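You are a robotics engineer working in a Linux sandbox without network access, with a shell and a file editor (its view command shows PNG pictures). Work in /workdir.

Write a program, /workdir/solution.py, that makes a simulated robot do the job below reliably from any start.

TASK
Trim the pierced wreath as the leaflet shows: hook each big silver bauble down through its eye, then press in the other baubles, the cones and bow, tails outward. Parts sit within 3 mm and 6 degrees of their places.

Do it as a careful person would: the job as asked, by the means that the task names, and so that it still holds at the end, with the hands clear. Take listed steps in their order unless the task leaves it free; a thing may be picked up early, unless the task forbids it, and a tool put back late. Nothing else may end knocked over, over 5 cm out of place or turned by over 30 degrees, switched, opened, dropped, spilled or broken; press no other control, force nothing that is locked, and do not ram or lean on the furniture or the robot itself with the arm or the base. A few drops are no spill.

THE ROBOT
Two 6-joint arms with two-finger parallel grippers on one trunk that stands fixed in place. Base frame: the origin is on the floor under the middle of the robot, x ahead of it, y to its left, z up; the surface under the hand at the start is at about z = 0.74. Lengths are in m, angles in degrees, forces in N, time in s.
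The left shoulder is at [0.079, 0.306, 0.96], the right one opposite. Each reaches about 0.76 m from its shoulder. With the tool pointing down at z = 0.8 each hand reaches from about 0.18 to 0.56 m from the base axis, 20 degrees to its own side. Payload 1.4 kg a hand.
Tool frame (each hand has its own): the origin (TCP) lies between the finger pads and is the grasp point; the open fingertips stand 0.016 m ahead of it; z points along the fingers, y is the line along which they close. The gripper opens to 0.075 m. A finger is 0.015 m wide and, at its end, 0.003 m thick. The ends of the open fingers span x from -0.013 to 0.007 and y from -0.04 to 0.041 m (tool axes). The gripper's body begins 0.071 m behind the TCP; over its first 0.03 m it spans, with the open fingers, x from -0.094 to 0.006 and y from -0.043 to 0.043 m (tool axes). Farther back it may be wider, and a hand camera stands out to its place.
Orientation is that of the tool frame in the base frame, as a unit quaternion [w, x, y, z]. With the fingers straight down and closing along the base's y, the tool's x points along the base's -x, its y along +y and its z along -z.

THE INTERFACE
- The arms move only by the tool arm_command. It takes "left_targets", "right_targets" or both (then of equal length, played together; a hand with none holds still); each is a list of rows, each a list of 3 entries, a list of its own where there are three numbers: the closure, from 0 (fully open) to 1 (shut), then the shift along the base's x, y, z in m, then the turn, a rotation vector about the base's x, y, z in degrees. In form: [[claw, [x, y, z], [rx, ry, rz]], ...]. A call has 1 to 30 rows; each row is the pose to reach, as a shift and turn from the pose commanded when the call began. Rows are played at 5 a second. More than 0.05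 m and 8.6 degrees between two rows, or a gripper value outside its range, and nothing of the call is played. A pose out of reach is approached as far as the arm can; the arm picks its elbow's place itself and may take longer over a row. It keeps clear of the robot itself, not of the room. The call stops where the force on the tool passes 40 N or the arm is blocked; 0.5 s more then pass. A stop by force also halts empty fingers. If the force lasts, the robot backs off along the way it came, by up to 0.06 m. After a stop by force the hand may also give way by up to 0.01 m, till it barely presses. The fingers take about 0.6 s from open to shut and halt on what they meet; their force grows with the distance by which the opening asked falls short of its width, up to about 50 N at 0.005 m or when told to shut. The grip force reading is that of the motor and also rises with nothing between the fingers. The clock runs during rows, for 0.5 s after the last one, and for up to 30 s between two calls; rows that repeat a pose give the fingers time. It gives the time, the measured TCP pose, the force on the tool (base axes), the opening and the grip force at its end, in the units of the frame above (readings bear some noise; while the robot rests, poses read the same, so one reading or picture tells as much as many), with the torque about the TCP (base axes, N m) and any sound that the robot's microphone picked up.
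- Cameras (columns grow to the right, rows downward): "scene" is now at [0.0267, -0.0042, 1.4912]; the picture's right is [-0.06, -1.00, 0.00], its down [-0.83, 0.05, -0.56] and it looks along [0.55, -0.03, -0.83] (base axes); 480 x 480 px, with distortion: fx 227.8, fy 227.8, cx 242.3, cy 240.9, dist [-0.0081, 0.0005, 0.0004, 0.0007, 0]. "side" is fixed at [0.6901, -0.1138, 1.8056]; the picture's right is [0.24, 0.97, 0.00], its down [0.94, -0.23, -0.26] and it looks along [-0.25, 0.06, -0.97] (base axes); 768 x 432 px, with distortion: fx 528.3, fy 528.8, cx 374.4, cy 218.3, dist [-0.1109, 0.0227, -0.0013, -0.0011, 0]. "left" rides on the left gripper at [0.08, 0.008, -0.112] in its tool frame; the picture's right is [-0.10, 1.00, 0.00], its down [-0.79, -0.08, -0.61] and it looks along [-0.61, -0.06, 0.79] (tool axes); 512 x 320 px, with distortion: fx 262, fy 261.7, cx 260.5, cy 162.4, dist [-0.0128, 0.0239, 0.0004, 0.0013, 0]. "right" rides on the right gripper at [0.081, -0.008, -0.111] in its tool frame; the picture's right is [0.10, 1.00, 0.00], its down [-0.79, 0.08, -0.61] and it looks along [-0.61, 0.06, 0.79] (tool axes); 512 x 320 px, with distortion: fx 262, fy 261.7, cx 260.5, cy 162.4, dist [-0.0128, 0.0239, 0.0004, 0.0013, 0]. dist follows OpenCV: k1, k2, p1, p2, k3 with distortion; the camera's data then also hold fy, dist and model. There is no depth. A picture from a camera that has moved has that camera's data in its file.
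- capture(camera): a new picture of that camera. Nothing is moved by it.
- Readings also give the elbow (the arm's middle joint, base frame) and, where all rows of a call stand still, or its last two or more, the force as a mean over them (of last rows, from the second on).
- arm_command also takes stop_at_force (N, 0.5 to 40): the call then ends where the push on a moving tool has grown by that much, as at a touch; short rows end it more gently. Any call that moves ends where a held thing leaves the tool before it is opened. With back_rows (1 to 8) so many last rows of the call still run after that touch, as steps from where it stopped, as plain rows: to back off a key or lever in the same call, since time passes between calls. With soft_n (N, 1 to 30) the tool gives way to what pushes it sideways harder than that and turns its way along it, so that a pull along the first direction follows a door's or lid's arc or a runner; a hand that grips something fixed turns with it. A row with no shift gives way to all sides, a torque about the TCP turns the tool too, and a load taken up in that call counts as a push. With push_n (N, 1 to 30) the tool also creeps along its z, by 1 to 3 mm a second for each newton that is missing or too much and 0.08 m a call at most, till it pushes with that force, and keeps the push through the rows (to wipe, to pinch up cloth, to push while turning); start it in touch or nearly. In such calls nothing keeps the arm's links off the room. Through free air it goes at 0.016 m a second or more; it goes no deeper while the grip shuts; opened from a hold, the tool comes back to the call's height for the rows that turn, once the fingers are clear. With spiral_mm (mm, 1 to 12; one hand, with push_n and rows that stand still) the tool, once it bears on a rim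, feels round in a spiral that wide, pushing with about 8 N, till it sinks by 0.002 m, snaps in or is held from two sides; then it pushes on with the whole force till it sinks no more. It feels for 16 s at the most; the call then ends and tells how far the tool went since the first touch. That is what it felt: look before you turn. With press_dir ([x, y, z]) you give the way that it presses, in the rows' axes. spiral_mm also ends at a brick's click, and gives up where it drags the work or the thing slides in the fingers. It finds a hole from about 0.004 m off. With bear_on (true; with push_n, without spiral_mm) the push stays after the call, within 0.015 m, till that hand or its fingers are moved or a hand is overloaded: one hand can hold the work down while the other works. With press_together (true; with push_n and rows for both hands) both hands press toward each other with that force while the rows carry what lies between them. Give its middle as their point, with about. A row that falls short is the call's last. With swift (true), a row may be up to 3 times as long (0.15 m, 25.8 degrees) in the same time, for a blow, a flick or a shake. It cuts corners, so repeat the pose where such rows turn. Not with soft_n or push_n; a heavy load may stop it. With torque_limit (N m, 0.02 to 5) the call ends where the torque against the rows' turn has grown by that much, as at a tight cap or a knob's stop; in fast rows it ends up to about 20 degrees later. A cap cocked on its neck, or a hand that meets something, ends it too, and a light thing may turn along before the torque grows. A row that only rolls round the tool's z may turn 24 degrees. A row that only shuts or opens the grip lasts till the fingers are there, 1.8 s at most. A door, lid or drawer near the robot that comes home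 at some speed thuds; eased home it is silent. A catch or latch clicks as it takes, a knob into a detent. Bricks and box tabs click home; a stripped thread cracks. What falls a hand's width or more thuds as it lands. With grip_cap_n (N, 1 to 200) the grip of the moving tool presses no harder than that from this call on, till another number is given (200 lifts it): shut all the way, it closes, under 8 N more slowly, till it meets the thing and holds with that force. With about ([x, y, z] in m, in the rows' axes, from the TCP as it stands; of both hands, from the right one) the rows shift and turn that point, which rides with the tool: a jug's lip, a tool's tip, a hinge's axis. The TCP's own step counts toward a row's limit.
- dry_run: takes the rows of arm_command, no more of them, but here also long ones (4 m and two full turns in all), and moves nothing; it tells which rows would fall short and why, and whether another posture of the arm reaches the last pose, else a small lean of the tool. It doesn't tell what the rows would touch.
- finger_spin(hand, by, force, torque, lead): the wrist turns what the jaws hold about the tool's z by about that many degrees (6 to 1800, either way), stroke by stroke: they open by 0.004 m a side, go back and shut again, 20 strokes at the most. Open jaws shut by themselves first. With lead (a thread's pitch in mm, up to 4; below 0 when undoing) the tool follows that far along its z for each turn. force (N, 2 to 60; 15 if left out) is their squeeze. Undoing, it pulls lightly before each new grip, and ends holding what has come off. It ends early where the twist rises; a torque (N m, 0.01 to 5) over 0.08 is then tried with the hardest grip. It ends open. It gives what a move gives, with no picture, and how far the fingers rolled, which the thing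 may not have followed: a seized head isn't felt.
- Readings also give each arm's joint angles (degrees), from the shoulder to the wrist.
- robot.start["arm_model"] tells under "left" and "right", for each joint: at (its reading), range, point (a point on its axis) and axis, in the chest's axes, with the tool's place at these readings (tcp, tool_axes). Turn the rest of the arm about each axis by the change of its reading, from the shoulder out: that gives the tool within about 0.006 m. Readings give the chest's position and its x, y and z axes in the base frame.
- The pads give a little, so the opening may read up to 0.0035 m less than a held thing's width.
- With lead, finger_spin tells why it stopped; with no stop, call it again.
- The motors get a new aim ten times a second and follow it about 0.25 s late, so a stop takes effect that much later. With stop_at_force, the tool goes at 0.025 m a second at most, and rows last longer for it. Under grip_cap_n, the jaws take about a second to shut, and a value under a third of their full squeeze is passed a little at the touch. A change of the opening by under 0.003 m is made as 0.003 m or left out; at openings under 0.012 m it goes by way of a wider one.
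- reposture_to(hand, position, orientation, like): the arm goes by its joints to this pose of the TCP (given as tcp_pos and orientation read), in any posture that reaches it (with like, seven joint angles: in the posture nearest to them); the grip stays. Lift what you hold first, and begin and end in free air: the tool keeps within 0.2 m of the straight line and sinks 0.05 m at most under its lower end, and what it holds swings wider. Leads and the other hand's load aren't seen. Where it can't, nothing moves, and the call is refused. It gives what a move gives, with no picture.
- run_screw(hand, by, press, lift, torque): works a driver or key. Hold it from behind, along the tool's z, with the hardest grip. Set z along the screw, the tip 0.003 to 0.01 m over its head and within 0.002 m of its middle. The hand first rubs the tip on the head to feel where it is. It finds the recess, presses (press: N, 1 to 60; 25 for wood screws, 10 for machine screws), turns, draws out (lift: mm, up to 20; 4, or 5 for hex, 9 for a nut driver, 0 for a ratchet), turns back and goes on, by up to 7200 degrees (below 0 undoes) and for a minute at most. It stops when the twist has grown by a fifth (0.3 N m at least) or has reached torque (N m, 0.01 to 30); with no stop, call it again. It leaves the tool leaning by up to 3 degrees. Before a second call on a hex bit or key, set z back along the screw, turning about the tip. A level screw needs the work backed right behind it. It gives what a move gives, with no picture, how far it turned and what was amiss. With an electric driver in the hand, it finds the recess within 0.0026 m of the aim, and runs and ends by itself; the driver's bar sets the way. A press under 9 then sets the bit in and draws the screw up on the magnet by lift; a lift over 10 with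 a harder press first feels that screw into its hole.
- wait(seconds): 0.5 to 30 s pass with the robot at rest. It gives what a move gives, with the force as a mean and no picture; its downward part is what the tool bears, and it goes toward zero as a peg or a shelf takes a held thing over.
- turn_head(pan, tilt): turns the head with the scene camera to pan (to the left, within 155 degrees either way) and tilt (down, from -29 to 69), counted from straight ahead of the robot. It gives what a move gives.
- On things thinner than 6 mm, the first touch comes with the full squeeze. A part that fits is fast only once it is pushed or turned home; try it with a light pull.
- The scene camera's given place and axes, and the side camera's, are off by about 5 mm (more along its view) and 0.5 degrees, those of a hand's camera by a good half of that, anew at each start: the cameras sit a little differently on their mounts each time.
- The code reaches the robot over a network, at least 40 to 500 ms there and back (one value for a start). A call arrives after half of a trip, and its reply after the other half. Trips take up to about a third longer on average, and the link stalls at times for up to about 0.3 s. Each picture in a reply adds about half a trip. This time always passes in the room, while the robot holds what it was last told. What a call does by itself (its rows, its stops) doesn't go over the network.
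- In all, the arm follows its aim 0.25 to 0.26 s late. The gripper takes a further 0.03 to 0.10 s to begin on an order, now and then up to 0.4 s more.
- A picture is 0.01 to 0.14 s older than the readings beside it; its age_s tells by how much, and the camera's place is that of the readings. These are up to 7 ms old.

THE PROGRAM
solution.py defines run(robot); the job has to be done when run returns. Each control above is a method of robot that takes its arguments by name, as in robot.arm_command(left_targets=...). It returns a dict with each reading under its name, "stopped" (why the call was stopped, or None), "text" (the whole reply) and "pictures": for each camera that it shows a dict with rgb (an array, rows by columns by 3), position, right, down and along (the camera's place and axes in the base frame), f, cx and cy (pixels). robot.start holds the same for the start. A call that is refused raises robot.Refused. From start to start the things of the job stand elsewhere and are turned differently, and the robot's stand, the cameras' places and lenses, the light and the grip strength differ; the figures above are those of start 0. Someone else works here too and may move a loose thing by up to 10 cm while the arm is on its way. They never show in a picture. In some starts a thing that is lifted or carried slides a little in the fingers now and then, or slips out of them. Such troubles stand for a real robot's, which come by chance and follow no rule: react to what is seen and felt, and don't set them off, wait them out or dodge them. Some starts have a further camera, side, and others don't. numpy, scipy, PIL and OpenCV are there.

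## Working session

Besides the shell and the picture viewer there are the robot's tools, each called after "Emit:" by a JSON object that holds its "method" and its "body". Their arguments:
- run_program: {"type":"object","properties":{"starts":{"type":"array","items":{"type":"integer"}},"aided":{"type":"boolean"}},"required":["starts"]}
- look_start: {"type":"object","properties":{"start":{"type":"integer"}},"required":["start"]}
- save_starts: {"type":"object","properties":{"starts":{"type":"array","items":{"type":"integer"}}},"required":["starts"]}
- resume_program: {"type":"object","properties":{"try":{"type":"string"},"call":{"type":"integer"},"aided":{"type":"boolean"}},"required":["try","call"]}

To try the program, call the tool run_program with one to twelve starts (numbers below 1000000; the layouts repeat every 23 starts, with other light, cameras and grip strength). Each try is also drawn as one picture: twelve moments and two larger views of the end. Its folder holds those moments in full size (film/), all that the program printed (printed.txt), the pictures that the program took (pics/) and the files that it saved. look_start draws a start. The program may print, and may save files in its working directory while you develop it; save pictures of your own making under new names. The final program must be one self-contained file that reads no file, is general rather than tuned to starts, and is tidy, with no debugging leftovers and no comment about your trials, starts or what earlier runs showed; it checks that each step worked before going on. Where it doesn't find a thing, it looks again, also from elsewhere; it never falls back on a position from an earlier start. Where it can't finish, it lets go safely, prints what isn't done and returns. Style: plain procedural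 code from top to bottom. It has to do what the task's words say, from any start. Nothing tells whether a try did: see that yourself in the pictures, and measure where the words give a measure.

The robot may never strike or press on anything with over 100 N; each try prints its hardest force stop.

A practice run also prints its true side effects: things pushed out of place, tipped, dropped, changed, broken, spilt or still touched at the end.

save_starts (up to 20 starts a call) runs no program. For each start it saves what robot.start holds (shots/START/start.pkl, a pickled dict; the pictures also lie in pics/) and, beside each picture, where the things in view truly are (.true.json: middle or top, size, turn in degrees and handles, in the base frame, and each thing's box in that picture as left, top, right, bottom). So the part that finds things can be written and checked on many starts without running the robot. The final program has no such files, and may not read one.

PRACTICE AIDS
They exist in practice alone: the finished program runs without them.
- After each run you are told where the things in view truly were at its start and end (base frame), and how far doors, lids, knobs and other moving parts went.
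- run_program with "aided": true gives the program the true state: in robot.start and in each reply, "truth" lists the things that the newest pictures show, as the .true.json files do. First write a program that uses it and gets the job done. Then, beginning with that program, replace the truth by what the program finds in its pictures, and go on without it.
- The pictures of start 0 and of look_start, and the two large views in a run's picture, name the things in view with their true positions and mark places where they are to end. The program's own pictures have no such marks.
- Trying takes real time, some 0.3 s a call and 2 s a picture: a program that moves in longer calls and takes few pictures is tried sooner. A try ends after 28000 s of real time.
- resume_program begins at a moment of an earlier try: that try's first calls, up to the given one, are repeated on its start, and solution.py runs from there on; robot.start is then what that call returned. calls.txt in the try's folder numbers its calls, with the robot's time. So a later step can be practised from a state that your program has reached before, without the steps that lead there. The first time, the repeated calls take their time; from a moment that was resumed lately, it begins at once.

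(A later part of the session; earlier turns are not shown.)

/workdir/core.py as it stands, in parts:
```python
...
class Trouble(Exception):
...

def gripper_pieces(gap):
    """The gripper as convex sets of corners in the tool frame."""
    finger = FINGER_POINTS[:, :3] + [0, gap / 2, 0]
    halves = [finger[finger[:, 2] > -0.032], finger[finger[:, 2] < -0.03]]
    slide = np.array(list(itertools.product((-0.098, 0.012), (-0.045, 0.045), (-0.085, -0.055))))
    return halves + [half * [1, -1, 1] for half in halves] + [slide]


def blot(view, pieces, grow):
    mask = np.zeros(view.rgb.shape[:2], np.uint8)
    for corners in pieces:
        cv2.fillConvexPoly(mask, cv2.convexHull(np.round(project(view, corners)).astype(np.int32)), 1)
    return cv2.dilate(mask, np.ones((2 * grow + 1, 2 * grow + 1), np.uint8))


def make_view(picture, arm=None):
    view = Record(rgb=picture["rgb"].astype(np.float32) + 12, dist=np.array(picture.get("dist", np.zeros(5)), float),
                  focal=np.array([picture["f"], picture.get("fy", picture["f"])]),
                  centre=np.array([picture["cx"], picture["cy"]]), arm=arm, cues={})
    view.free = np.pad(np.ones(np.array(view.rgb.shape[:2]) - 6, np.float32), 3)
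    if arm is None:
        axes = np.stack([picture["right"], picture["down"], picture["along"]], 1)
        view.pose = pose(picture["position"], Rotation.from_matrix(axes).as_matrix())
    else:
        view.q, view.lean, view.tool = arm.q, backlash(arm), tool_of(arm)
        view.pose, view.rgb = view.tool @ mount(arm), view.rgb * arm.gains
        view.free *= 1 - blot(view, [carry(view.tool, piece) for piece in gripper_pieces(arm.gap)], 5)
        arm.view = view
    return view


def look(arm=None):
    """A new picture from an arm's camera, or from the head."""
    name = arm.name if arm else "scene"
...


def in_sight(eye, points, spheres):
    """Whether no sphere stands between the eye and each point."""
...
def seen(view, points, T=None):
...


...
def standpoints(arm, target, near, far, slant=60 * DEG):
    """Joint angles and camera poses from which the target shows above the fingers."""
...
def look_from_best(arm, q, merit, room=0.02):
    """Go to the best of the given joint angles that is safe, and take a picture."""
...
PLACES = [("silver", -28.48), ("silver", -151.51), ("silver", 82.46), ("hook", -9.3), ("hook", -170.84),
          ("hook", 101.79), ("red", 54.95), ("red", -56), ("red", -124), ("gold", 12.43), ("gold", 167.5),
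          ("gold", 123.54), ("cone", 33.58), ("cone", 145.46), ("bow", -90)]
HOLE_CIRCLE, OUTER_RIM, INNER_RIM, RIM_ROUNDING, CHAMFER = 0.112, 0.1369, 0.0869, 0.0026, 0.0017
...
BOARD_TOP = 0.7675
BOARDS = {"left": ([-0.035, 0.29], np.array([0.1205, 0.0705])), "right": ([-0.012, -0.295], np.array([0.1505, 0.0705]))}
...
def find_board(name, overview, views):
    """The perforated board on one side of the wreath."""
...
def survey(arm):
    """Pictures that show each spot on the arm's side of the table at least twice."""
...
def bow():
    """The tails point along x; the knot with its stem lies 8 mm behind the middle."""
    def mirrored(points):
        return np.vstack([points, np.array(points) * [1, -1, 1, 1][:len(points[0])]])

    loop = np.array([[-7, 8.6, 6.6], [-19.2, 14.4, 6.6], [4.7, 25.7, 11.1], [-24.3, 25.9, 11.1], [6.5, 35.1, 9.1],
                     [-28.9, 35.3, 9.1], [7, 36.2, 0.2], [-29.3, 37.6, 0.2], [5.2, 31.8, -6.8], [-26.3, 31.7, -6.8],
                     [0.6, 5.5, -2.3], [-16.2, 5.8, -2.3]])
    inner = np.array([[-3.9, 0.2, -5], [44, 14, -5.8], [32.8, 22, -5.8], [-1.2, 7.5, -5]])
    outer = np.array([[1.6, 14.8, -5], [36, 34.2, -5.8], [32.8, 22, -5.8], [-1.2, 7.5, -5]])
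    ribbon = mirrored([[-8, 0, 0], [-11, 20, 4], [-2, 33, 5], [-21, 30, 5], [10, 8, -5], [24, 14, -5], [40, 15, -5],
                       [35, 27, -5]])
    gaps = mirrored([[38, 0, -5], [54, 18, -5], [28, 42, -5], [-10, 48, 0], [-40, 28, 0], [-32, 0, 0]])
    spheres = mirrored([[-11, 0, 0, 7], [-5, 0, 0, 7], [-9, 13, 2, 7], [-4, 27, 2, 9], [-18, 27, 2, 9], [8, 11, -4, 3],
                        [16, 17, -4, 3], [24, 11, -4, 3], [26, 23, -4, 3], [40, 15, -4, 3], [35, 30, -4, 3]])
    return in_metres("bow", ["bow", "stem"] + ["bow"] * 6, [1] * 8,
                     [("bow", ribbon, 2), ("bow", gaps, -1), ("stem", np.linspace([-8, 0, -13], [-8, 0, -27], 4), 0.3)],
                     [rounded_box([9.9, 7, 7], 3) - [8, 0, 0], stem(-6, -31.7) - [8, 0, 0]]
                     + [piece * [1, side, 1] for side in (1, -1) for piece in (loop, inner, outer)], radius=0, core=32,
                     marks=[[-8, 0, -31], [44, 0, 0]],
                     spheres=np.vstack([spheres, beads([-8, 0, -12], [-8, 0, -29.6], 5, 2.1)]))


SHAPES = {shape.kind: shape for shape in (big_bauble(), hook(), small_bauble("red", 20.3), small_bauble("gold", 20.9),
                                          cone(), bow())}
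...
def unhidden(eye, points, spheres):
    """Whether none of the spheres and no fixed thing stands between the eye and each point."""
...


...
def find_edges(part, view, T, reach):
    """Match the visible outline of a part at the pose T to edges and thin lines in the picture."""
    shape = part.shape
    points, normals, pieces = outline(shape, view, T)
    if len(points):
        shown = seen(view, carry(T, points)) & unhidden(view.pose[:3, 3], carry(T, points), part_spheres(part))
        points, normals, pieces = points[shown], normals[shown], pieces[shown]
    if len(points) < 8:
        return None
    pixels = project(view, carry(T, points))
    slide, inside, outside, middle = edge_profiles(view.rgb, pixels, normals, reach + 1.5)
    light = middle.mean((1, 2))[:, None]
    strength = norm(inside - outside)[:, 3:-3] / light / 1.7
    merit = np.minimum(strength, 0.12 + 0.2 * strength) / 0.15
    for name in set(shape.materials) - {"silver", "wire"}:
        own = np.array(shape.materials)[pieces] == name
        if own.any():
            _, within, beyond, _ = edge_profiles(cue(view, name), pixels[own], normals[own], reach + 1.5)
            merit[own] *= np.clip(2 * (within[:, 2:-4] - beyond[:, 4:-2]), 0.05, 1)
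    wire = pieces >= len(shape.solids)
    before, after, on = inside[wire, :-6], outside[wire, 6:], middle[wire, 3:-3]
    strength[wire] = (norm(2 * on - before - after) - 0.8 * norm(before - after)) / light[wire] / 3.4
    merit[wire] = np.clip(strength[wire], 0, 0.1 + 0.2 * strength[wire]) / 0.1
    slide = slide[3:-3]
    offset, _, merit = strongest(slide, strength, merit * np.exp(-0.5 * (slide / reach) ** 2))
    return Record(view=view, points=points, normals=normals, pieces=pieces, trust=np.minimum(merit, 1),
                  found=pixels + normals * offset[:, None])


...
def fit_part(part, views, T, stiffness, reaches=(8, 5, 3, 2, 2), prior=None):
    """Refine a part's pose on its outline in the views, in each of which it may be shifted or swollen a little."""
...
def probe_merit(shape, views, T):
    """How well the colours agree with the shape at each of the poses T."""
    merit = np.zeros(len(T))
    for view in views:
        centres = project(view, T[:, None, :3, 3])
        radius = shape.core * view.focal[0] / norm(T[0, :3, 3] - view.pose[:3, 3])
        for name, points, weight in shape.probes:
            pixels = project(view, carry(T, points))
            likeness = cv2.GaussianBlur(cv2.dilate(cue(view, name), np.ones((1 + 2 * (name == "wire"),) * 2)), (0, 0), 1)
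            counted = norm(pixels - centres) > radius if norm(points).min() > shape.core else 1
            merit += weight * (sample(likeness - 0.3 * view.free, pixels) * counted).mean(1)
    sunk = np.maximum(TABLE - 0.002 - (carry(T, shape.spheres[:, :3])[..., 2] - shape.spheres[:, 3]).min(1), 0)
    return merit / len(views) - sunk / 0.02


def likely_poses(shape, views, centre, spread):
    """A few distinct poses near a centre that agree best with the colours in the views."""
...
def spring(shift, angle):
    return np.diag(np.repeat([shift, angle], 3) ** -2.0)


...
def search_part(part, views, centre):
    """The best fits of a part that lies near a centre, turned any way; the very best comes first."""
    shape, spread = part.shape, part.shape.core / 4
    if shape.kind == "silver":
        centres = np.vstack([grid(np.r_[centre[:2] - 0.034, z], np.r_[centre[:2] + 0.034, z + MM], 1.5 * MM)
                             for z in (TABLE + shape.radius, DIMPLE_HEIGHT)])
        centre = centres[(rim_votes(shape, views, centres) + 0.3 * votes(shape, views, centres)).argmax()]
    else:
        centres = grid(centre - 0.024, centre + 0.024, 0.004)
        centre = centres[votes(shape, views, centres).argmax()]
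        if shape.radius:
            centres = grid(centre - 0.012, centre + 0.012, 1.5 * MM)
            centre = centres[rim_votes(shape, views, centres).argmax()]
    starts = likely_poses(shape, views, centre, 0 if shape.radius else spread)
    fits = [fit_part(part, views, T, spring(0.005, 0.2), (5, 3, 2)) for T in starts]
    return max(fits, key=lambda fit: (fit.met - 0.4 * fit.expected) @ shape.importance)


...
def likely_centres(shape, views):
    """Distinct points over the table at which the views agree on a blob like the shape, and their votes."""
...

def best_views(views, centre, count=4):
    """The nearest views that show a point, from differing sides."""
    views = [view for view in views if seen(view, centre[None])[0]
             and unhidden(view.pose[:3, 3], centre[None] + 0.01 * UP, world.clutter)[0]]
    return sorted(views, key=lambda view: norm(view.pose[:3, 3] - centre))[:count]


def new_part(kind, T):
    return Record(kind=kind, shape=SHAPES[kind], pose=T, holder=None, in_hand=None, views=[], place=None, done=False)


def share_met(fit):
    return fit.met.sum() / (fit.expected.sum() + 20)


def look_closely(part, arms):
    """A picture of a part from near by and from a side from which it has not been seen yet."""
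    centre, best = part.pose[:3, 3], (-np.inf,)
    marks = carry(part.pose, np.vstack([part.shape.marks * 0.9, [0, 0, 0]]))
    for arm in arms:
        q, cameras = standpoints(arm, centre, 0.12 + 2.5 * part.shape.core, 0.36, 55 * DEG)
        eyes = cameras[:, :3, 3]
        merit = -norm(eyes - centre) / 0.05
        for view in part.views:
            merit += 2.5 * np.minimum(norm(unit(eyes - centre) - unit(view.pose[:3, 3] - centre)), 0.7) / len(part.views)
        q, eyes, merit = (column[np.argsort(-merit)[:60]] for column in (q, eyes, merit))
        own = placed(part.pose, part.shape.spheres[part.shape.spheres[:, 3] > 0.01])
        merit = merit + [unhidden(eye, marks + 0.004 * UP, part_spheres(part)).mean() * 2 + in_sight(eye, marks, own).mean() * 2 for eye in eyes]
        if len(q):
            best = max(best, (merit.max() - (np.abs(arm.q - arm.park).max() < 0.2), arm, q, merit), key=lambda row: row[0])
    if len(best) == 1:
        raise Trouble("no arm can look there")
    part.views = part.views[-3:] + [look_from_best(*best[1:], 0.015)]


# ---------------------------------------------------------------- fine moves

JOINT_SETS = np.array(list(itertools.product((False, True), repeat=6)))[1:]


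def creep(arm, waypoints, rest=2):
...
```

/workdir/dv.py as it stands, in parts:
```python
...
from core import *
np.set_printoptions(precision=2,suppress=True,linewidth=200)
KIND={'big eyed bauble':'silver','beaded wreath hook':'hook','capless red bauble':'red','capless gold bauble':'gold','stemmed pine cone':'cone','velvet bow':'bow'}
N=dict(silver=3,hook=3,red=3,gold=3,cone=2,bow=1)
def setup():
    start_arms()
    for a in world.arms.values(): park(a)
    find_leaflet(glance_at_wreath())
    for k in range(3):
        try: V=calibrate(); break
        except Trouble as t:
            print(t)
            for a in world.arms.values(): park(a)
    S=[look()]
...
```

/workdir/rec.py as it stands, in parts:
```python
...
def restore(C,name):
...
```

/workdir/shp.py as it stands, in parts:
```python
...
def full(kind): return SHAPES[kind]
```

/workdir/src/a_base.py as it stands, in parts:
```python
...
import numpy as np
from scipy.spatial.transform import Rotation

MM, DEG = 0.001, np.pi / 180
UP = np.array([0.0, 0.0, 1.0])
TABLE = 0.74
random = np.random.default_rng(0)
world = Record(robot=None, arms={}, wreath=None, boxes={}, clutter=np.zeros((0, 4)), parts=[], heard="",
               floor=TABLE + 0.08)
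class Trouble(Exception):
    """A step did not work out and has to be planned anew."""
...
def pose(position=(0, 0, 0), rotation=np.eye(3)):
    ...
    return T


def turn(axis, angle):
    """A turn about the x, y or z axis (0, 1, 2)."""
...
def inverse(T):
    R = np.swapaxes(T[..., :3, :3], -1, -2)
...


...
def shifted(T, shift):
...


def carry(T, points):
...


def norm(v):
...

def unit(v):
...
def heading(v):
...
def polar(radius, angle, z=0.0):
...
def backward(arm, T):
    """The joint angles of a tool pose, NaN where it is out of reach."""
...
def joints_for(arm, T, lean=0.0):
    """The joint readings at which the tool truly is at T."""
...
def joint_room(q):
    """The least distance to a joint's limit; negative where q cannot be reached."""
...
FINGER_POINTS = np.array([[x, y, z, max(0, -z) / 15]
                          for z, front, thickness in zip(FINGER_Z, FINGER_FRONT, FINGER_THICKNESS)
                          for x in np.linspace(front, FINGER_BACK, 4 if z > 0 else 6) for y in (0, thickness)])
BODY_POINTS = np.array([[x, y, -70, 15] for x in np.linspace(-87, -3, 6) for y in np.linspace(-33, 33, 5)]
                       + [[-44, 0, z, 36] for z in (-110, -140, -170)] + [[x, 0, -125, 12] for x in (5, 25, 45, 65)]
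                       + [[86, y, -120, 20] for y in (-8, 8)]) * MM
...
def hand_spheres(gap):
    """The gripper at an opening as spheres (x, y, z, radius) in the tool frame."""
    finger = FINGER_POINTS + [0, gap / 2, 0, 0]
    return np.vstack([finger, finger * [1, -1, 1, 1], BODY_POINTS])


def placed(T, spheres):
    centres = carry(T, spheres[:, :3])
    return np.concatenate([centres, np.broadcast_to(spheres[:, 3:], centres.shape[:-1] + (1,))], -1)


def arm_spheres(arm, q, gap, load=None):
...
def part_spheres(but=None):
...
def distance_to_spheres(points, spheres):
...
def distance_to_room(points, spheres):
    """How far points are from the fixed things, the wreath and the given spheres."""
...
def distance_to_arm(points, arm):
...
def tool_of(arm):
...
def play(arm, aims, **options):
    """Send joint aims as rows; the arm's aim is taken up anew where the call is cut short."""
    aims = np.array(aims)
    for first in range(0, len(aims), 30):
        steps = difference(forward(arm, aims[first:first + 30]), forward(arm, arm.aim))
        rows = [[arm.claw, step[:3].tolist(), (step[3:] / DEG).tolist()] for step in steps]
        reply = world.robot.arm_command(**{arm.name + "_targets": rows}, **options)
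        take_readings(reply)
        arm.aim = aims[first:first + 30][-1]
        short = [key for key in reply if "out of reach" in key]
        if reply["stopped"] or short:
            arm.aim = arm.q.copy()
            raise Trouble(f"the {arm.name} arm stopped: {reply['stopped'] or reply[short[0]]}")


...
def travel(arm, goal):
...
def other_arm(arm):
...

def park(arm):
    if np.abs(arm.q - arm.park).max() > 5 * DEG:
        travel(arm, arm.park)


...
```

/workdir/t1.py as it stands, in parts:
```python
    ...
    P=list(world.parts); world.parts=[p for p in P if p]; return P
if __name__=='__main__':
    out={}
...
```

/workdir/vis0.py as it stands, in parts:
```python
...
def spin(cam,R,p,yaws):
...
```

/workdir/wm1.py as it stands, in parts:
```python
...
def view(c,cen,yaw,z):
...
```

```bash
cd /workdir && python3 - <<'EOF'
def sub(f,a,b):
    s=open(f).read(); assert s.count(a)==1,(f,a,s.count(a)); open(f,'w').write(s.replace(a,b))
sub('src/a_base.py','''    finger = FINGER_POINTS + [0, gap / 2, 0, 0]
    return np.vstack([finger, finger * [1, -1, 1, 1], BODY_POINTS])
''','''    shut = np.vstack([FINGER_POINTS, FINGER_POINTS * [1, -1, 1, 1], BODY_POINTS])
    sides = np.repeat([0.5, -0.5, 0], [len(FINGER_POINTS), len(FINGER_POINTS), len(BODY_POINTS)])
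    return shut + np.multiply.outer(gap, sides[:, None] * [0, 1, 0, 0])
''')
sub('src/a_base.py','''    centres = carry(T, spheres[:, :3])
    return np.concatenate([centres, np.broadcast_to(spheres[:, 3:], centres.shape[:-1] + (1,))], -1)''','''    centres = carry(T, spheres[..., :3])
    return np.concatenate([centres, np.broadcast_to(spheres[..., 3:], centres.shape[:-1] + (1,))], -1)''')
sub('src/b_wreath.py','''        view.free *= 1 - blot(view, [carry(view.tool, piece) for piece in gripper_pieces(arm.gap)], 5)
''','''        view.free *= 1 - blot(view, [carry(view.tool, piece) for piece in gripper_pieces(arm.gap)], 4)
        other = other_arm(arm)
        pieces = [carry(tool_of(other), piece) for piece in gripper_pieces(other.gap) + BODY_PIECES]
        view.free *= 1 - blot(view, [piece for piece in pieces if carry(inverse(view.pose), piece)[:, 2].min() > 0.02], 2)
''')
sub('src/b_wreath.py','''def gripper_pieces(gap):''','''BODY_PIECES = [np.array(list(itertools.product(*spans))) for spans in (((-0.08, -0.008), (-0.036, 0.036), (-0.2, -0.08)),
                                                                       ((0, 0.106), (-0.025, 0.025), (-0.14, -0.1)))]


def gripper_pieces(gap):''')
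sub('src/a_base.py','''        arm.aim = arm.q.copy()
        make_view(''','''        arm.aim = arm.q.copy()
    for arm in world.arms.values():
        make_view(''')
sub('src/d_shapes.py','''    spheres = mirrored([[-11, 0, 0, 7], [-5, 0, 0, 7], [-9, 13, 2, 7], [-4, 27, 2, 9], [-18, 27, 2, 9], [8, 11, -4, 3],
                        [16, 17, -4, 3], [24, 11, -4, 3], [26, 23, -4, 3], [40, 15, -4, 3], [35, 30, -4, 3]])''','''    spheres = mirrored([[-11, 0, 0, 7], [-5, 0, 0, 7], [-9, 13, -1, 5.5], [-6, 21, 1, 7], [-14, 21, 1, 7],
                        [-2, 30, 2, 8.5], [-20, 30, 2, 8.5], [8, 11, -6.5, 1.5], [16, 17, -6.5, 2], [24, 11, -6.5, 2],
                        [26, 23, -6.5, 2], [42, 15, -6.5, 2], [35, 32, -6.5, 2]])''')
sub('src/e_fit.py','''    sunk = np.maximum(TABLE - 0.002 - (carry(T, shape.spheres[:, :3])[..., 2] - shape.spheres[:, 3]).min(1), 0)
    return merit / len(views) - sunk / 0.02''','''    heights = carry(T, shape.spheres[:, :3])[..., 2] - shape.spheres[:, 3]
    return merit / len(views) - np.maximum(TABLE - 0.002 - heights.min(1), 0) / 0.02 - heights[:, -1] / 0.3''')
sub('src/e_fit.py','''    """The best fits of a part that lies near a centre, turned any way; the very best comes first."""''','''    """The best fit of a part that lies near a centre, turned any way."""''')
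s=open('src/e_fit.py').read()
i=s.index('    starts = likely_poses(')
s=s[:i]+'''    return fit_any_way(part, views, centre)


def fit_any_way(part, views, centre):
    shape = part.shape
    starts = likely_poses(shape, views, centre, 0 if shape.radius else shape.core / 4)
    fits = [fit_part(part, views, T, spring(0.005, 0.2), (5, 3, 2)) for T in starts]
    if shape.kind == "silver":
        level = [pose(centre) @ turn(2, heading(carry(T, shape.marks)[0] - centre)) for T in starts[:3]]
        fits = [fit_part(part, views, T, spring(0.005, [2 * DEG, 2 * DEG, 0.2]), (5, 3, 2)) for T in level] + fits
    merits = [(fit.met - 0.4 * fit.expected) @ shape.importance - 2 * rank for rank, fit in enumerate(fits)]
    return fits[np.argmax(merits)]
'''
s=s.replace("    shape, spread = part.shape, part.shape.core / 4\n    if shape.kind","    shape = part.shape\n    if shape.kind")
s=s.replace("    return np.diag(np.repeat([shift, angle], 3) ** -2.0)","    return np.diag(np.r_[np.ones(3) * shift, np.ones(3) * angle] ** -2.0)")
open('src/e_fit.py','w').write(s)

s=open('src/f_find.py').read()
i=s.index('def best_views')
s=s[:i]+'''def best_views(views, centre, count=4):
    """The nearest views that show a point."""
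    views = [view for view in views if seen(view, centre[None])[0]
             and unhidden(view.pose[:3, 3], centre[None] + 0.01 * UP, world.clutter)[0]]
    return sorted(views, key=lambda view: norm(view.pose[:3, 3] - centre))[:count]


def new_part(kind, T):
    return Record(kind=kind, shape=SHAPES[kind], pose=T, holder=None, in_hand=None, views=[], place=None, failures=0)


def share_met(fit):
    """How much of a part's outline was found where the fit has it."""
    return fit.met.sum() / (fit.expected.sum() + 20)


def missing(kind):
    return sum(place == kind for place, _ in PLACES) - sum(part.kind == kind for part in world.parts)


def is_new(part):
    return all(norm(part.pose[:3, 3] - other.pose[:3, 3]) > 0.4 * (part.shape.core + other.shape.core) + 0.008
               for other in world.parts if other is not part and not other.holder)


def find_parts(views):
    """Add the missing parts that the views show clearly; gives those that they only hint at, likeliest first."""
    doubtful = []
    for kind in ("red", "gold", "bow", "silver", "cone", "hook"):
        found = []
        for centre, vote in zip(*likely_centres(SHAPES[kind], views)) if missing(kind) else ():
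            part = new_part(kind, pose(centre))
            if len(found) < missing(kind) + 4 and is_new(part) and (near := best_views(views, centre)):
                fit = search_part(part, near, centre)
                part.pose = fit.pose
                found.append((share_met(fit) + vote / 2, part))
        for merit, part in sorted(found, key=lambda pair: -pair[0]):
            print("  candidate", kind, part.pose[:3, 3] * 1e3, "%.2f" % merit, missing(kind), is_new(part))  #D
            if missing(kind) and is_new(part):
                (world.parts if merit > CLEAR.get(kind, 0.9) else doubtful).append(part)
    return doubtful


CLEAR = {"silver": 1.02, "hook": 0.85}


def look_closely(part):
    """A picture of a part from near by and from a side from which it has not been seen yet."""
    centre, shape, choices = part.pose[:3, 3], part.shape, []
    marks = carry(part.pose, np.vstack([shape.marks * 0.9, [0, 0, 0]])) + 0.004 * UP
    own, others = placed(part.pose, shape.spheres[shape.spheres[:, 3] > 0.01]), part_spheres(part)
    for arm in world.arms.values():
        q, cameras = standpoints(arm, centre, 0.12 + 3 * shape.core, 0.4, 55 * DEG)
        eyes = cameras[:, :3, 3]
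        merit = -norm(eyes - centre) / 0.05 - 1.5 * is_parked(arm)
        if part.views:
            earlier = unit(np.array([view.pose[:3, 3] for view in part.views]) - centre)
            merit += 4 * np.minimum(norm(unit(eyes - centre)[:, None] - earlier).min(1), 0.6)
        best = np.argsort(-merit)[:80]
        shown = [(unhidden(eye, marks, others) & in_sight(eye, marks, own)).mean() for eye in eyes[best]]
        if len(best):
            choices.append((arm, q[best], merit[best] + 4 * np.array(shown)))
    for arm, q, merit in sorted(choices, key=lambda choice: -choice[2].max()):
        try:
            make_way(arm, q[merit.argmax()])
            part.views = part.views[-3:] + [look_from_best(arm, q, merit, 0.015)]
            return
        except Trouble as trouble:
            print(trouble)
    raise Trouble(f"the {part.kind} part cannot be looked at")


def examine(part):
    """Look at a part till its pose is certain; tells whether it is there at all."""
    part.views = []
    look_closely(part)
    for count in range(2, 6):
        look_closely(part)
        fit = search_part(part, part.views, part.pose[:3, 3])
        telling = fit.met[part.shape.importance == 1].sum()
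        print("  examine", part.kind, fit.pose[:3, 3] * 1e3, "z", fit.pose[:3, 2], fit.met, fit.expected, dev_truth(part))  #D
        if share_met(fit) < 0.45:
            if count > 2:
                return False
            continue
        part.pose, part.covariance = fit.pose, fit.covariance
        if part.kind in ("red", "gold") and telling < 12 and fit.pose[2, 3] > BOARD_TOP + 0.015 and count > 2:
            part.pose, part.covariance = pose(fit.pose[:3, 3]), np.linalg.inv(spring(MM, 3 * DEG))
            break
        if share_met(fit) > 0.6 and telling >= 20 and telling > 0.5 * fit.expected[part.shape.importance == 1].sum():
            break
    return share_met(fit) >= 0.45


def check_neighbours(part):
    """Make sure in the close pictures of a part that the loose parts around it are still where they were."""
    for other in list(world.parts):
        if other is not part and not other.place and norm(other.pose[:3, 3] - part.pose[:3, 3]) < 0.15:
            fit = fit_part(other, part.views, other.pose, spring(0.002, 0.05), (5, 3, 2))
            if len(fit.matches) > 1 and share_met(fit) > 0.6:
                other.pose = fit.pose
            elif fit.expected.sum() > 100 and share_met(fit) < 0.25:
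                print("  neighbour gone", other.kind, other.pose[:3, 3], fit.met, fit.expected)  #D
                forget(other)
    find_parts(part.views)


def forget(part):
    world.parts = [other for other in world.parts if other is not part]


def search_table(arms):
    """Survey the table on the given arms' sides, find the boards and then all parts that are missing."""
    views = []
    for arm in world.arms.values():
        park(arm)
    overview = look()
    for arm in arms:
        own = survey(arm)
        find_board(arm.name, overview, own)
        views += own
        park(arm)
    world.floor = TABLE
    for part in find_parts(views):
        if missing(part.kind) and is_new(part) and examine(part) and is_new(part):
            world.parts.append(part)
'''
open('src/f_find.py','w').write(s)
sub('src/a_base.py','''def park(arm):
    if np.abs(arm.q - arm.park).max() > 5 * DEG:
        travel(arm, arm.park)
''','''def is_parked(arm):
    return np.abs(arm.q - arm.park).max() < 5 * DEG


def park(arm):
    if not is_parked(arm):
        travel(arm, arm.park)


def make_way(arm, goal):
    """Park the other arm if it is near the way of this one."""
    spheres = arm_spheres(arm, np.linspace(arm.q, goal, 8), arm.gap).reshape(-1, 4)
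    if (distance_to_arm(spheres[:, :3], other_arm(arm)) - spheres[:, 3]).min() < 0.02:
        park(other_arm(arm))
''')
EOF
cat > src/h_plan.py <<'EOF'


# ---------------------------------------------------------------- planning grips

TIP, TIP_HALF = 16 * MM, 7.2 * MM
PLAY = 4.5 * MM
APPROACH = 0.045
# How high each part's origin lies over the wreath's top when it is home, and how it lies on the table.
SEATS = {"silver": [0, 0, 22.2], "hook": [9, 0, 16], "red": [0, 0, 20.3], "gold": [0, 0, 20.3], "cone": [0, 0, 15],
         "bow": [8, 0, 9]}
LYING = {"silver": [], "hook": [turn(0, 90 * DEG), turn(0, -90 * DEG)], "red": [turn(1, 58 * DEG)],
         "gold": [turn(1, 58 * DEG)], "cone": [turn(1, 70 * DEG)], "bow": [turn(1, 26 * DEG)]}
HOOK_HEADING = 120 * DEG


def seat(kind, angle, spin):
    """The pose of a part that is home in the place at an angle of the wreath, turned by spin."""
    return world.wreath @ pose(polar(HOLE_CIRCLE, angle * DEG)) @ turn(2, spin) @ pose(np.array(SEATS[kind]) * MM)


def goals(place):
    """The poses in which a part may end in its place."""
    kind, angle = PLACES[place]
    if kind == "silver":
        spins = heading(polar(1, PLACES[place + 3][1] * DEG) - polar(1, angle * DEG))
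    else:
        spins = {"hook": HOOK_HEADING, "bow": angle * DEG}.get(kind, np.arange(24) * 15 * DEG)
    return seat(kind, angle, np.atleast_1d(spins))


def pinches(frames, width, depth, up=None):
    """Grips that close along the y axes of frames, with the fingertips reaching by depth past their origins."""
    count = len(frames)
    G = frames @ turn(1, random.uniform(-np.pi, np.pi, count)) @ turn(2, np.pi * random.integers(2, size=count))
    rise = np.tile(-UP, (count, 1)) if up is None else np.array(up) @ G[:, :3, :3]
    rise = rise * -np.sign(rise[:, 2:])
    along = -TIP_HALF * np.clip(rise[:, 0] / 0.42, -1, 1)
    height = random.uniform(*depth, count) * MM - along * rise[:, 0] - TIP_HALF * np.abs(rise[:, 0])
    return G @ pose(-(np.c_[along, np.zeros(count), np.full(count, TIP)] + rise * height[:, None])), np.full(count, width)


def sample_grips(shape):
    """Tool poses in a part's frame at which the fingers meet only what they are to hold, and their widths."""
    def at(centre, spins):
        return pose(np.array(centre) * MM) @ turn(2, spins)

    any_way, across = random.uniform(-np.pi, np.pi, 1200), np.full(200, np.pi / 2)
    if shape.radius:
        sets = [pinches(pose(np.zeros(3), Rotation.random(2500, random).as_matrix()), 2 * shape.radius, (6, 11))]
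    elif shape.kind == "cone":
        sets = [pinches(at([0, 0, 0], any_way), 0.0265, (6, 10)), pinches(at([0, 0, -24], any_way[:400]), 0.0042, (3, 4))]
    elif shape.kind == "hook":
        sets = [pinches(at([0, 0, -6], across), 0.0194, (3.6, 3.6), [0, 1, 0]),
                pinches(at([1.5, 0, 1], 0 * across), 0.0079, (4, 7))]
    else:
        sets = [pinches(at([-8, 0, 0], across), 0.0195, (2, 4), UP)]
    G, widths = (np.concatenate(column) for column in zip(*sets))
    fine = np.ones(len(G), bool)
    for gap, back, room in ((0, 0, -1.5 * MM), (2 * PLAY, 0, 0), (2 * PLAY, 0.008, 0), (2 * PLAY, 0.02, 0)):
        hand = placed(G @ pose(-back * UP), hand_spheres(widths + gap))
        distance = distance_to_spheres(hand[..., :3].reshape(-1, 3), shape.spheres).reshape(len(G), -1)
        fine &= (distance - hand[..., 3]).min(1) > room
    return G[fine], widths[fine]


def on_the_table(points):
    """Whether points lie within the outline of the things that are known to stand on the table."""
    corners = [carry(world.boxes[name][0], np.array(list(itertools.product((-1, 1), (-1, 1), (0,)))) * world.boxes[name][1])
               for name in BOARDS]
    things = np.vstack(corners + [part.pose[:3, 3] for part in world.parts if not part.holder]
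                       + [carry(world.wreath, polar(0.15, np.arange(12) * 30 * DEG))])
    hull = cv2.convexHull(things[:, :2].astype(np.float32))
    return np.array([cv2.pointPolygonTest(hull, (float(x), float(y)), True) > 0.012 for x, y in points[:, :2]])


def stations(part):
    """Poses in which a part can be set down to be taken anew: in a free place of the wreath or on the table."""
    kind, shape = part.kind, part.shape
    taken = np.array([other.pose[:3, 3] for other in world.parts if other is not part]).reshape(-1, 3)
    hosts = {"silver": ["silver"], "hook": ["cone", "bow"], "bow": ["cone", "bow"], "cone": ["cone", "bow"]}.get(kind, [])
    poses = [seat(kind, angle, (np.arange(24) + random.uniform()) * 15 * DEG) for host, angle in PLACES if host in hosts
             and (norm(taken - carry(world.wreath, polar(HOLE_CIRCLE, angle * DEG)[None]))[:] > 0.03).all()]
    if kind == "silver" and not part.holder:
        poses.append(pose(part.pose[:3, 3]) @ turn(2, np.arange(24) * 15 * DEG))
    for lying in LYING[kind]:
        count = 1500
        spins = turn(2, random.uniform(-np.pi, np.pi, count) * (kind in ("red", "gold", "cone")))
        T = turn(2, random.uniform(-np.pi, np.pi, count)) @ lying @ spins
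        lowest = (carry(lying, shape.spheres[:, :3])[:, 2] - shape.spheres[:, 3]).min()
        T[:, :2, 3] = world.wreath[:2, 3] + random.uniform([-0.25, -0.48], [0.2, 0.4], (count, 2))
        T[:, 2, 3] = TABLE - lowest
        T = T[on_the_table(T[:, :3, 3])]
        poses.append(T[room_of(placed(T, shape.spheres), part) > 0.02][:300 // len(LYING[kind])])
    return np.concatenate(poses + [np.zeros((0, 4, 4))])


def room_of(spheres, part):
    """How far each set of spheres keeps from everything but the table and the given part."""
    distance = distance_to_room(spheres[..., :3].reshape(-1, 3), part_spheres(part))
    return (distance.reshape(spheres.shape[:-1]) - spheres[..., 3]).min(-1)


def strain(q):
    """The cost of working at the joint angles q: endless at the joints' limits."""
    room = joint_room(q)
    return np.where(room > 2 * DEG, np.maximum(1 - room / (14 * DEG), 0) ** 2, np.inf)


def crowding(arm, part, T, widths):
    """The further cost of tool poses T for what the hand comes near, there and on its way in and out."""
    poses = np.stack([T, T @ pose(-0.012 * UP), T @ pose(-0.028 * UP), T @ pose(-APPROACH * UP), shifted(T, 0.02 * UP),
                      shifted(T, 0.045 * UP)], 1)
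    q = joints_for(arm, poses)
    hand = placed(poses, hand_spheres(widths[:, None] + 2 * PLAY * np.array([1, 1, 1, 1, 0, 0])))
    hand[..., 3] += np.where(hand_spheres(0)[:, 2] < -0.04, 0.004, 0)
    above = (hand[..., 2] - hand[..., 3]).min((1, 2)) - TABLE + 0.003 * (part.kind == "hook" or widths < 0.005)
    room = np.minimum(room_of(hand, part).min(1), above)
    cost = np.where(room > 0.5 * MM, 2 * np.maximum(1 - room / 0.006, 0) ** 2, np.inf)
    return cost + 0.5 * strain(q).max(1)


def plan(part, place):
    """The cheapest chain of grips and resting poses that takes a part to its place.

    Resting poses and grips are the nodes of a graph; an edge joins them where an arm can make that grip there.
    Only the edges of the most promising chains are checked for room. Gives the first grip and where it leads.
    """
    arms, ends = list(world.arms.values()), goals(place)
    rests = np.concatenate([ends, stations(part), part.pose[None]])
    grips, widths = sample_grips(part.shape)
    if part.holder:
        rests = rests[:-1]
        grips, widths = np.concatenate([grips, inverse(part.in_hand)[None]]), np.r_[widths, part.width]
    corners = placed(grips, BODY_POINTS[[0, 4, 25, 29, -2, -1]])
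    heights = np.einsum("ri,gci->rgc", rests[:, 2, :3], corners[..., :3]) + rests[:, 2, 3, None, None] - corners[..., 3]
    r, g = np.nonzero((heights.min(2) > TABLE) & (rests[:, 2, :3] @ grips[:, :3, 2].T < -0.4))
    tools = rests[r] @ grips[g]
    costs = np.array([strain(backward(arm, tools) - arm.errors[:6]) for arm in arms]) + 1 + 0.6 * (1 + tools[:, 2, 2])
    a, e = np.nonzero(np.isfinite(costs))
    r, g, tools, costs = r[e], g[e], tools[e], costs[a, e] + random.uniform(0, 0.05, len(e))
    nodes, count = len(rests) + a * len(grips) + g, len(rests) + 2 * len(grips)
    start = len(rests) + (1 + (part.holder is arms[1])) * len(grips) - 1 if part.holder else len(rests) - 1
    checked = np.zeros(len(costs), bool)
    for _ in range(150):
        graph = csr_matrix((np.minimum(costs, 1e3), (r, nodes)), (count, count))
        behind = dijkstra(graph, False, start)
        ahead, following, _ = dijkstra(graph, False, np.arange(len(ends)), True, min_only=True)
        through = costs + np.minimum(behind[r] + ahead[nodes], behind[nodes] + ahead[r])
        if ahead[start] > 100:
            break
        if checked[through < ahead[start] + 1e-6].all():
            grip = start if part.holder else following[start]
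            k, rest = (grip - len(rests)) % len(grips), following[grip]
            print("  plan cost %.2f" % ahead[start], "rounds", _, "edges", len(costs), "home", rest < len(ends))  #D
            return Record(arm=arms[(grip - len(rests)) // len(grips)], grip=grips[k], width=widths[k], rest=rests[rest],
                          home=rest < len(ends))
        batch = np.argsort(np.where(checked, np.inf, through))[:80]
        for i, arm in enumerate(arms):
            if len(own := batch[(a[batch] == i) & ~checked[batch]]):
                costs[own] += crowding(arm, part, tools[own], widths[g[own]])
        checked[batch] = True
    return None
EOF
sed -i 's/^from scipy.spatial.transform import Rotation/from scipy.sparse import csr_matrix\nfrom scipy.sparse.csgraph import dijkstra\nfrom scipy.spatial.transform import Rotation/' src/a_base.py
cat > build.py <<'EOF'
import glob,sys
def source(): return ''.join(open(f).read() for f in sorted(glob.glob('/workdir/src/[a-z]_*.py')))
DEV='''

np.set_printoptions(precision=2,suppress=True,linewidth=200)
KIND={'big eyed bauble':'silver','beaded wreath hook':'hook','capless red bauble':'red','capless gold bauble':'gold','stemmed pine cone':'cone','velvet bow':'bow'}
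def dev_truth(part):
    T=[t for t in getattr(world.robot,'truth',None) or [] if KIND.get(t['name'])==part.kind]
    if not T: return ''
    t=min(T,key=lambda t:norm(np.array(t['centre'])-part.pose[:3,3])); return 'TRUE',t['centre'],round(t['yaw'],1),t['tilt']
def dev_show(arm,t=''):
    print('  ',t,'t=%.0f n=%d'%(world.robot.clock,world.robot.n),'tool',tool_of(arm)[:3,3]*1e3,'F',arm.force,'gap %.1f'%(arm.gap*1e3),world.heard.replace('None','').split())
def dev_mark(name): pass
'''
if __name__=='__main__':
    open('/workdir/core.py','w').write(source()+DEV)
    if 'final' in sys.argv: open('/workdir/solution.py','w').write(''.join(l for l in source().splitlines(True) if not l.rstrip().endswith('#D')))
EOF
python3 build.py; cat > t8.py <<'EOF'
from dv import *
for d in ('016_start10','016_start13'):
    rec.restore(C,f'runs/{d}/ck.pkl')
    for p in world.parts: p.failures=0; p.place=None
    for place,(kind,ang) in enumerate(PLACES):
        p=[p for p in world.parts if p.kind==kind and p.place is None][0]
        t0=time.time(); L=plan(p,place)
        print(d,kind,p.pose[:3,3],p.pose[:3,2],L and (L.arm.name,L.home,L.width,L.rest[:3,3]),'%.1fs'%(time.time()-t0))
        p.place=place; p.pose=goals(place)[0]
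EOF
python3 t8.py
```

```text
  plan cost 2.40 rounds [    0     0     0 ...     0 -9999 -9999] edges 42764 home True
016_start10 silver [0.3  0.25 0.79] [-0.52 -0.58  0.63] ('right', np.True_, np.float64(0.0569), array([ 0.36, -0.16,  0.79])) 1.1s
  plan cost 5.37 rounds [    0     0     0 ... -9999 -9999 -9999] edges 30383 home False
016_start10 silver [0.38 0.25 0.79] [0.92 0.31 0.24] ('left', np.False_, np.float64(0.0569), array([0.38, 0.25, 0.79])) 2.3s
016_start10 silver [0.45 0.25 0.79] [0.94 0.27 0.18] None 2.2s
016_start10 hook [0.54 0.15 0.74] [ 0.09  0.43 -0.9 ] None 2.7s
016_start10 hook [0.26 0.14 0.74] [-0.73  0.12 -0.67] None 1.6s
016_start10 hook [0.4  0.33 0.76] [-0.77  0.27  0.58] None 1.0s
  plan cost 2.10 rounds [    0     1     2 ... -9999    22 -9999] edges 11212 home True
016_start10 red [ 0.34 -0.32  0.79] [-0.42 -0.19  0.89] ('right', np.True_, np.float64(0.040600000000000004), array([ 0.51, -0.13,  0.79])) 0.9s
  plan cost 2.06 rounds [    0     1     2 ...     8 -9999 -9999] edges 17179 home True
016_start10 red [ 0.4  -0.32  0.79] [-0.22  0.41  0.89] ('right', np.True_, np.float64(0.040600000000000004), array([ 0.32, -0.13,  0.79])) 0.6s
  plan cost 5.68 rounds [0 1 2 ... 1 9 6] edges 20723 home False
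016_start10 red [ 0.33 -0.46  0.76] [-0.39 -0.88 -0.28] ('right', np.False_, np.float64(0.040600000000000004), array([ 0.41, -0.05,  0.76])) 6.8s
016_start10 gold [ 0.61 -0.36  0.76] [ 0.08 -0.4  -0.91] None 0.8s
016_start10 gold [ 0.34 -0.39  0.79] [-0.15  0.14 -0.98] None 0.5s
  plan cost 3.11 rounds [ 0  1  2 ...  8 16 21] edges 13013 home True
016_start10 gold [ 0.27 -0.19  0.76] [ 0.   -0.81  0.58] ('right', np.True_, np.float64(0.0418), array([ 0.51, -0.  ,  0.79])) 2.2s
016_start10 cone [ 0.44 -0.49  0.75] [ 0.95 -0.31 -0.01] None 15.0s
  plan cost 7.69 rounds [    0     1     2 ...    15 -9999    18] edges 24997 home False
016_start10 cone [ 0.51 -0.48  0.75] [-0.98  0.21 -0.01] ('right', np.False_, np.float64(0.0042), array([ 0.48, -0.44,  0.75])) 5.4s
  plan cost 2.05 rounds [    0     0     0     0     0     0     0     0     0     0     0     0     0     0     0     0     0     0     0     0     0     0     0     0     0     0 -9999     0     0     0 -9999     0 -9999
 -9999     0     0 -9999     0 -9999 -9999 -9999     0 -9999     0     0 -9999     0     0 -9999     0     0 -9999 -9999 -9999     0 -9999     0     0     0 -9999     0     0 -9999     0     0 -9999
     0 -9999     0 -9999 -9999     0 -9999     0 -9999 -9999     0     0     0     0 -9999 -9999 -9999     0 -9999     0     0     0 -9999     0 -9999 -9999     0     0 -9999     0     0     0 -9999
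 -9999 -9999 -9999     0 -9999     0 -9999     0     0     0     0     0 -9999 -9999 -9999 -9999     0 -9999     0     0     0 -9999 -9999     0 -9999     0 -9999     0     0     0 -9999     0 -9999
     0     0     0     0     0 -9999 -9999 -9999 -9999     0     0     0 -9999     0 -9999 -9999     0     0 -9999     0 -9999 -9999 -9999     0 -9999     0     0 -9999     0     0 -9999     0     0
 -9999 -9999 -9999     0 -9999     0     0     0 -9999     0     0 -9999     0     0 -9999     0 -9999     0 -9999 -9999     0 -9999     0 -9999 -9999     0     0     0     0 -9999 -9999 -9999     0
 -9999     0     0     0 -9999     0 -9999 -9999     0     0 -9999     0     0     0 -9999 -9999 -9999 -9999     0 -9999     0 -9999     0     0     0     0     0 -9999 -9999 -9999 -9999     0 -9999
     0     0     0 -9999 -9999     0 -9999     0 -9999     0     0     0 -9999     0 -9999     0     0     0     0     0 -9999 -9999 -9999] edges 1872 home True
016_start10 bow [ 0.52 -0.36  0.78] [0.02 0.   1.  ] ('right', np.True_, np.float64(0.0195), array([ 0.3 , -0.06,  0.78])) 0.2s
  plan cost 4.61 rounds [    0     0     0 ... -9999     0 -9999] edges 41673 home False
016_start13 silver [0.4  0.25 0.79] [-0.47 -0.88  0.05] ('left', np.False_, np.float64(0.0569), array([0.4 , 0.25, 0.79])) 2.3s
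016_start13 silver [0.25 0.25 0.79] [ 0.94 -0.21 -0.27] None 1.2s
  plan cost 4.50 rounds [    0     0     0 ... -9999     0 -9999] edges 18860 home False
016_start13 silver [0.32 0.26 0.79] [ 0.41 -0.91  0.1 ] ('left', np.False_, np.float64(0.0569), array([ 0.48, -0.08,  0.79])) 1.3s
016_start13 hook [0.58 0.23 0.74] [ 0.86 -0.49 -0.1 ] None 0.5s
016_start13 hook [ 0.18 -0.09  0.74] [-0.27 -0.9  -0.33] None 1.6s
016_start13 hook [0.29 0.13 0.74] [-0.96  0.29  0.01] None 2.8s
  plan cost 2.05 rounds [    0     1     2 ...    17     2 -9999] edges 13256 home True
016_start13 red [ 0.36 -0.32  0.79] [ 0.26 -0.19  0.95] ('right', np.True_, np.float64(0.040600000000000004), array([ 0.46, -0.13,  0.79])) 0.8s
  plan cost 2.68 rounds [    0     1     2 ... -9999     8 -9999] edges 17659 home True
016_start13 red [ 0.37 -0.47  0.76] [-0.84 -0.02  0.54] ('right', np.True_, np.float64(0.040600000000000004), array([ 0.27, -0.13,  0.79])) 3.5s
  plan cost 9.08 rounds [    0     1     2 ... -9999 -9999 -9999] edges 22258 home False
016_start13 red [ 0.2  -0.2   0.76] [0.51 0.66 0.55] ('right', np.False_, np.float64(0.040600000000000004), array([ 0.34, -0.47,  0.76])) 13.9s
  plan cost 2.28 rounds [    0     1     2 ...    23    13 -9999] edges 18443 home True
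016_start13 gold [ 0.44 -0.46  0.76] [-0.11  0.85  0.52] ('right', np.True_, np.float64(0.0418), array([ 0.39, -0.17,  0.79])) 1.2s
  plan cost 3.58 rounds [ 0  1  2 ...  6 21  3] edges 17964 home True
016_start13 gold [ 0.5  -0.46  0.76] [0.46 0.72 0.51] ('right', np.True_, np.float64(0.0418), array([0.39, 0.05, 0.79])) 2.1s
  plan cost 2.29 rounds [    0     1     2 ...     5 -9999 -9999] edges 14570 home True
016_start13 gold [ 0.27 -0.52  0.76] [-0.84  0.11  0.53] ('right', np.True_, np.float64(0.0418), array([ 0.46, -0.  ,  0.79])) 1.5s
016_start13 cone [ 0.43 -0.26  0.75] [-0.99 -0.14  0.02] None 5.1s
016_start13 cone [ 0.19 -0.4   0.76] [ 0.34  0.93 -0.09] None 3.3s
  plan cost 2.19 rounds [    0     0     0     0     0     0     0     0     0     0     0     0     0     0     0     0     0     0     0     0     0     0     0     0     0     0 -9999 -9999 -9999 -9999     0     0     0
 -9999 -9999 -9999 -9999     0 -9999     0 -9999 -9999     0 -9999 -9999     0     0 -9999     0     0     0 -9999 -9999 -9999 -9999 -9999 -9999     0     0 -9999     0     0 -9999 -9999 -9999 -9999
     0     0     0     0 -9999 -9999     0     0 -9999     0     0 -9999     0     0     0     0 -9999 -9999     0     0     0 -9999 -9999     0 -9999 -9999     0 -9999     0     0     0     0     0
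     0     0 -9999     0     0 -9999 -9999 -9999 -9999     0 -9999 -9999     0     0     0     0 -9999     0 -9999     0     0     0 -9999     0     0     0 -9999 -9999     0 -9999     0 -9999 -9999
 -9999 -9999 -9999     0     0     0 -9999 -9999 -9999 -9999     0 -9999     0 -9999 -9999     0 -9999 -9999     0     0 -9999     0     0     0 -9999 -9999 -9999 -9999 -9999 -9999     0     0 -9999
     0     0 -9999 -9999 -9999 -9999     0     0     0     0 -9999 -9999     0     0 -9999     0     0 -9999     0     0     0     0 -9999 -9999     0     0     0 -9999 -9999     0 -9999 -9999     0
 -9999     0     0     0     0     0     0     0 -9999     0     0 -9999 -9999 -9999 -9999     0 -9999 -9999     0     0     0     0 -9999     0 -9999     0     0     0 -9999     0     0     0 -9999
 -9999     0 -9999     0 -9999] edges 1603 home True
016_start13 bow [ 0.56 -0.33  0.77] [-0.26  0.35  0.9 ] ('right', np.True_, np.float64(0.0195), array([ 0.25, -0.06,  0.78])) 0.3s
```

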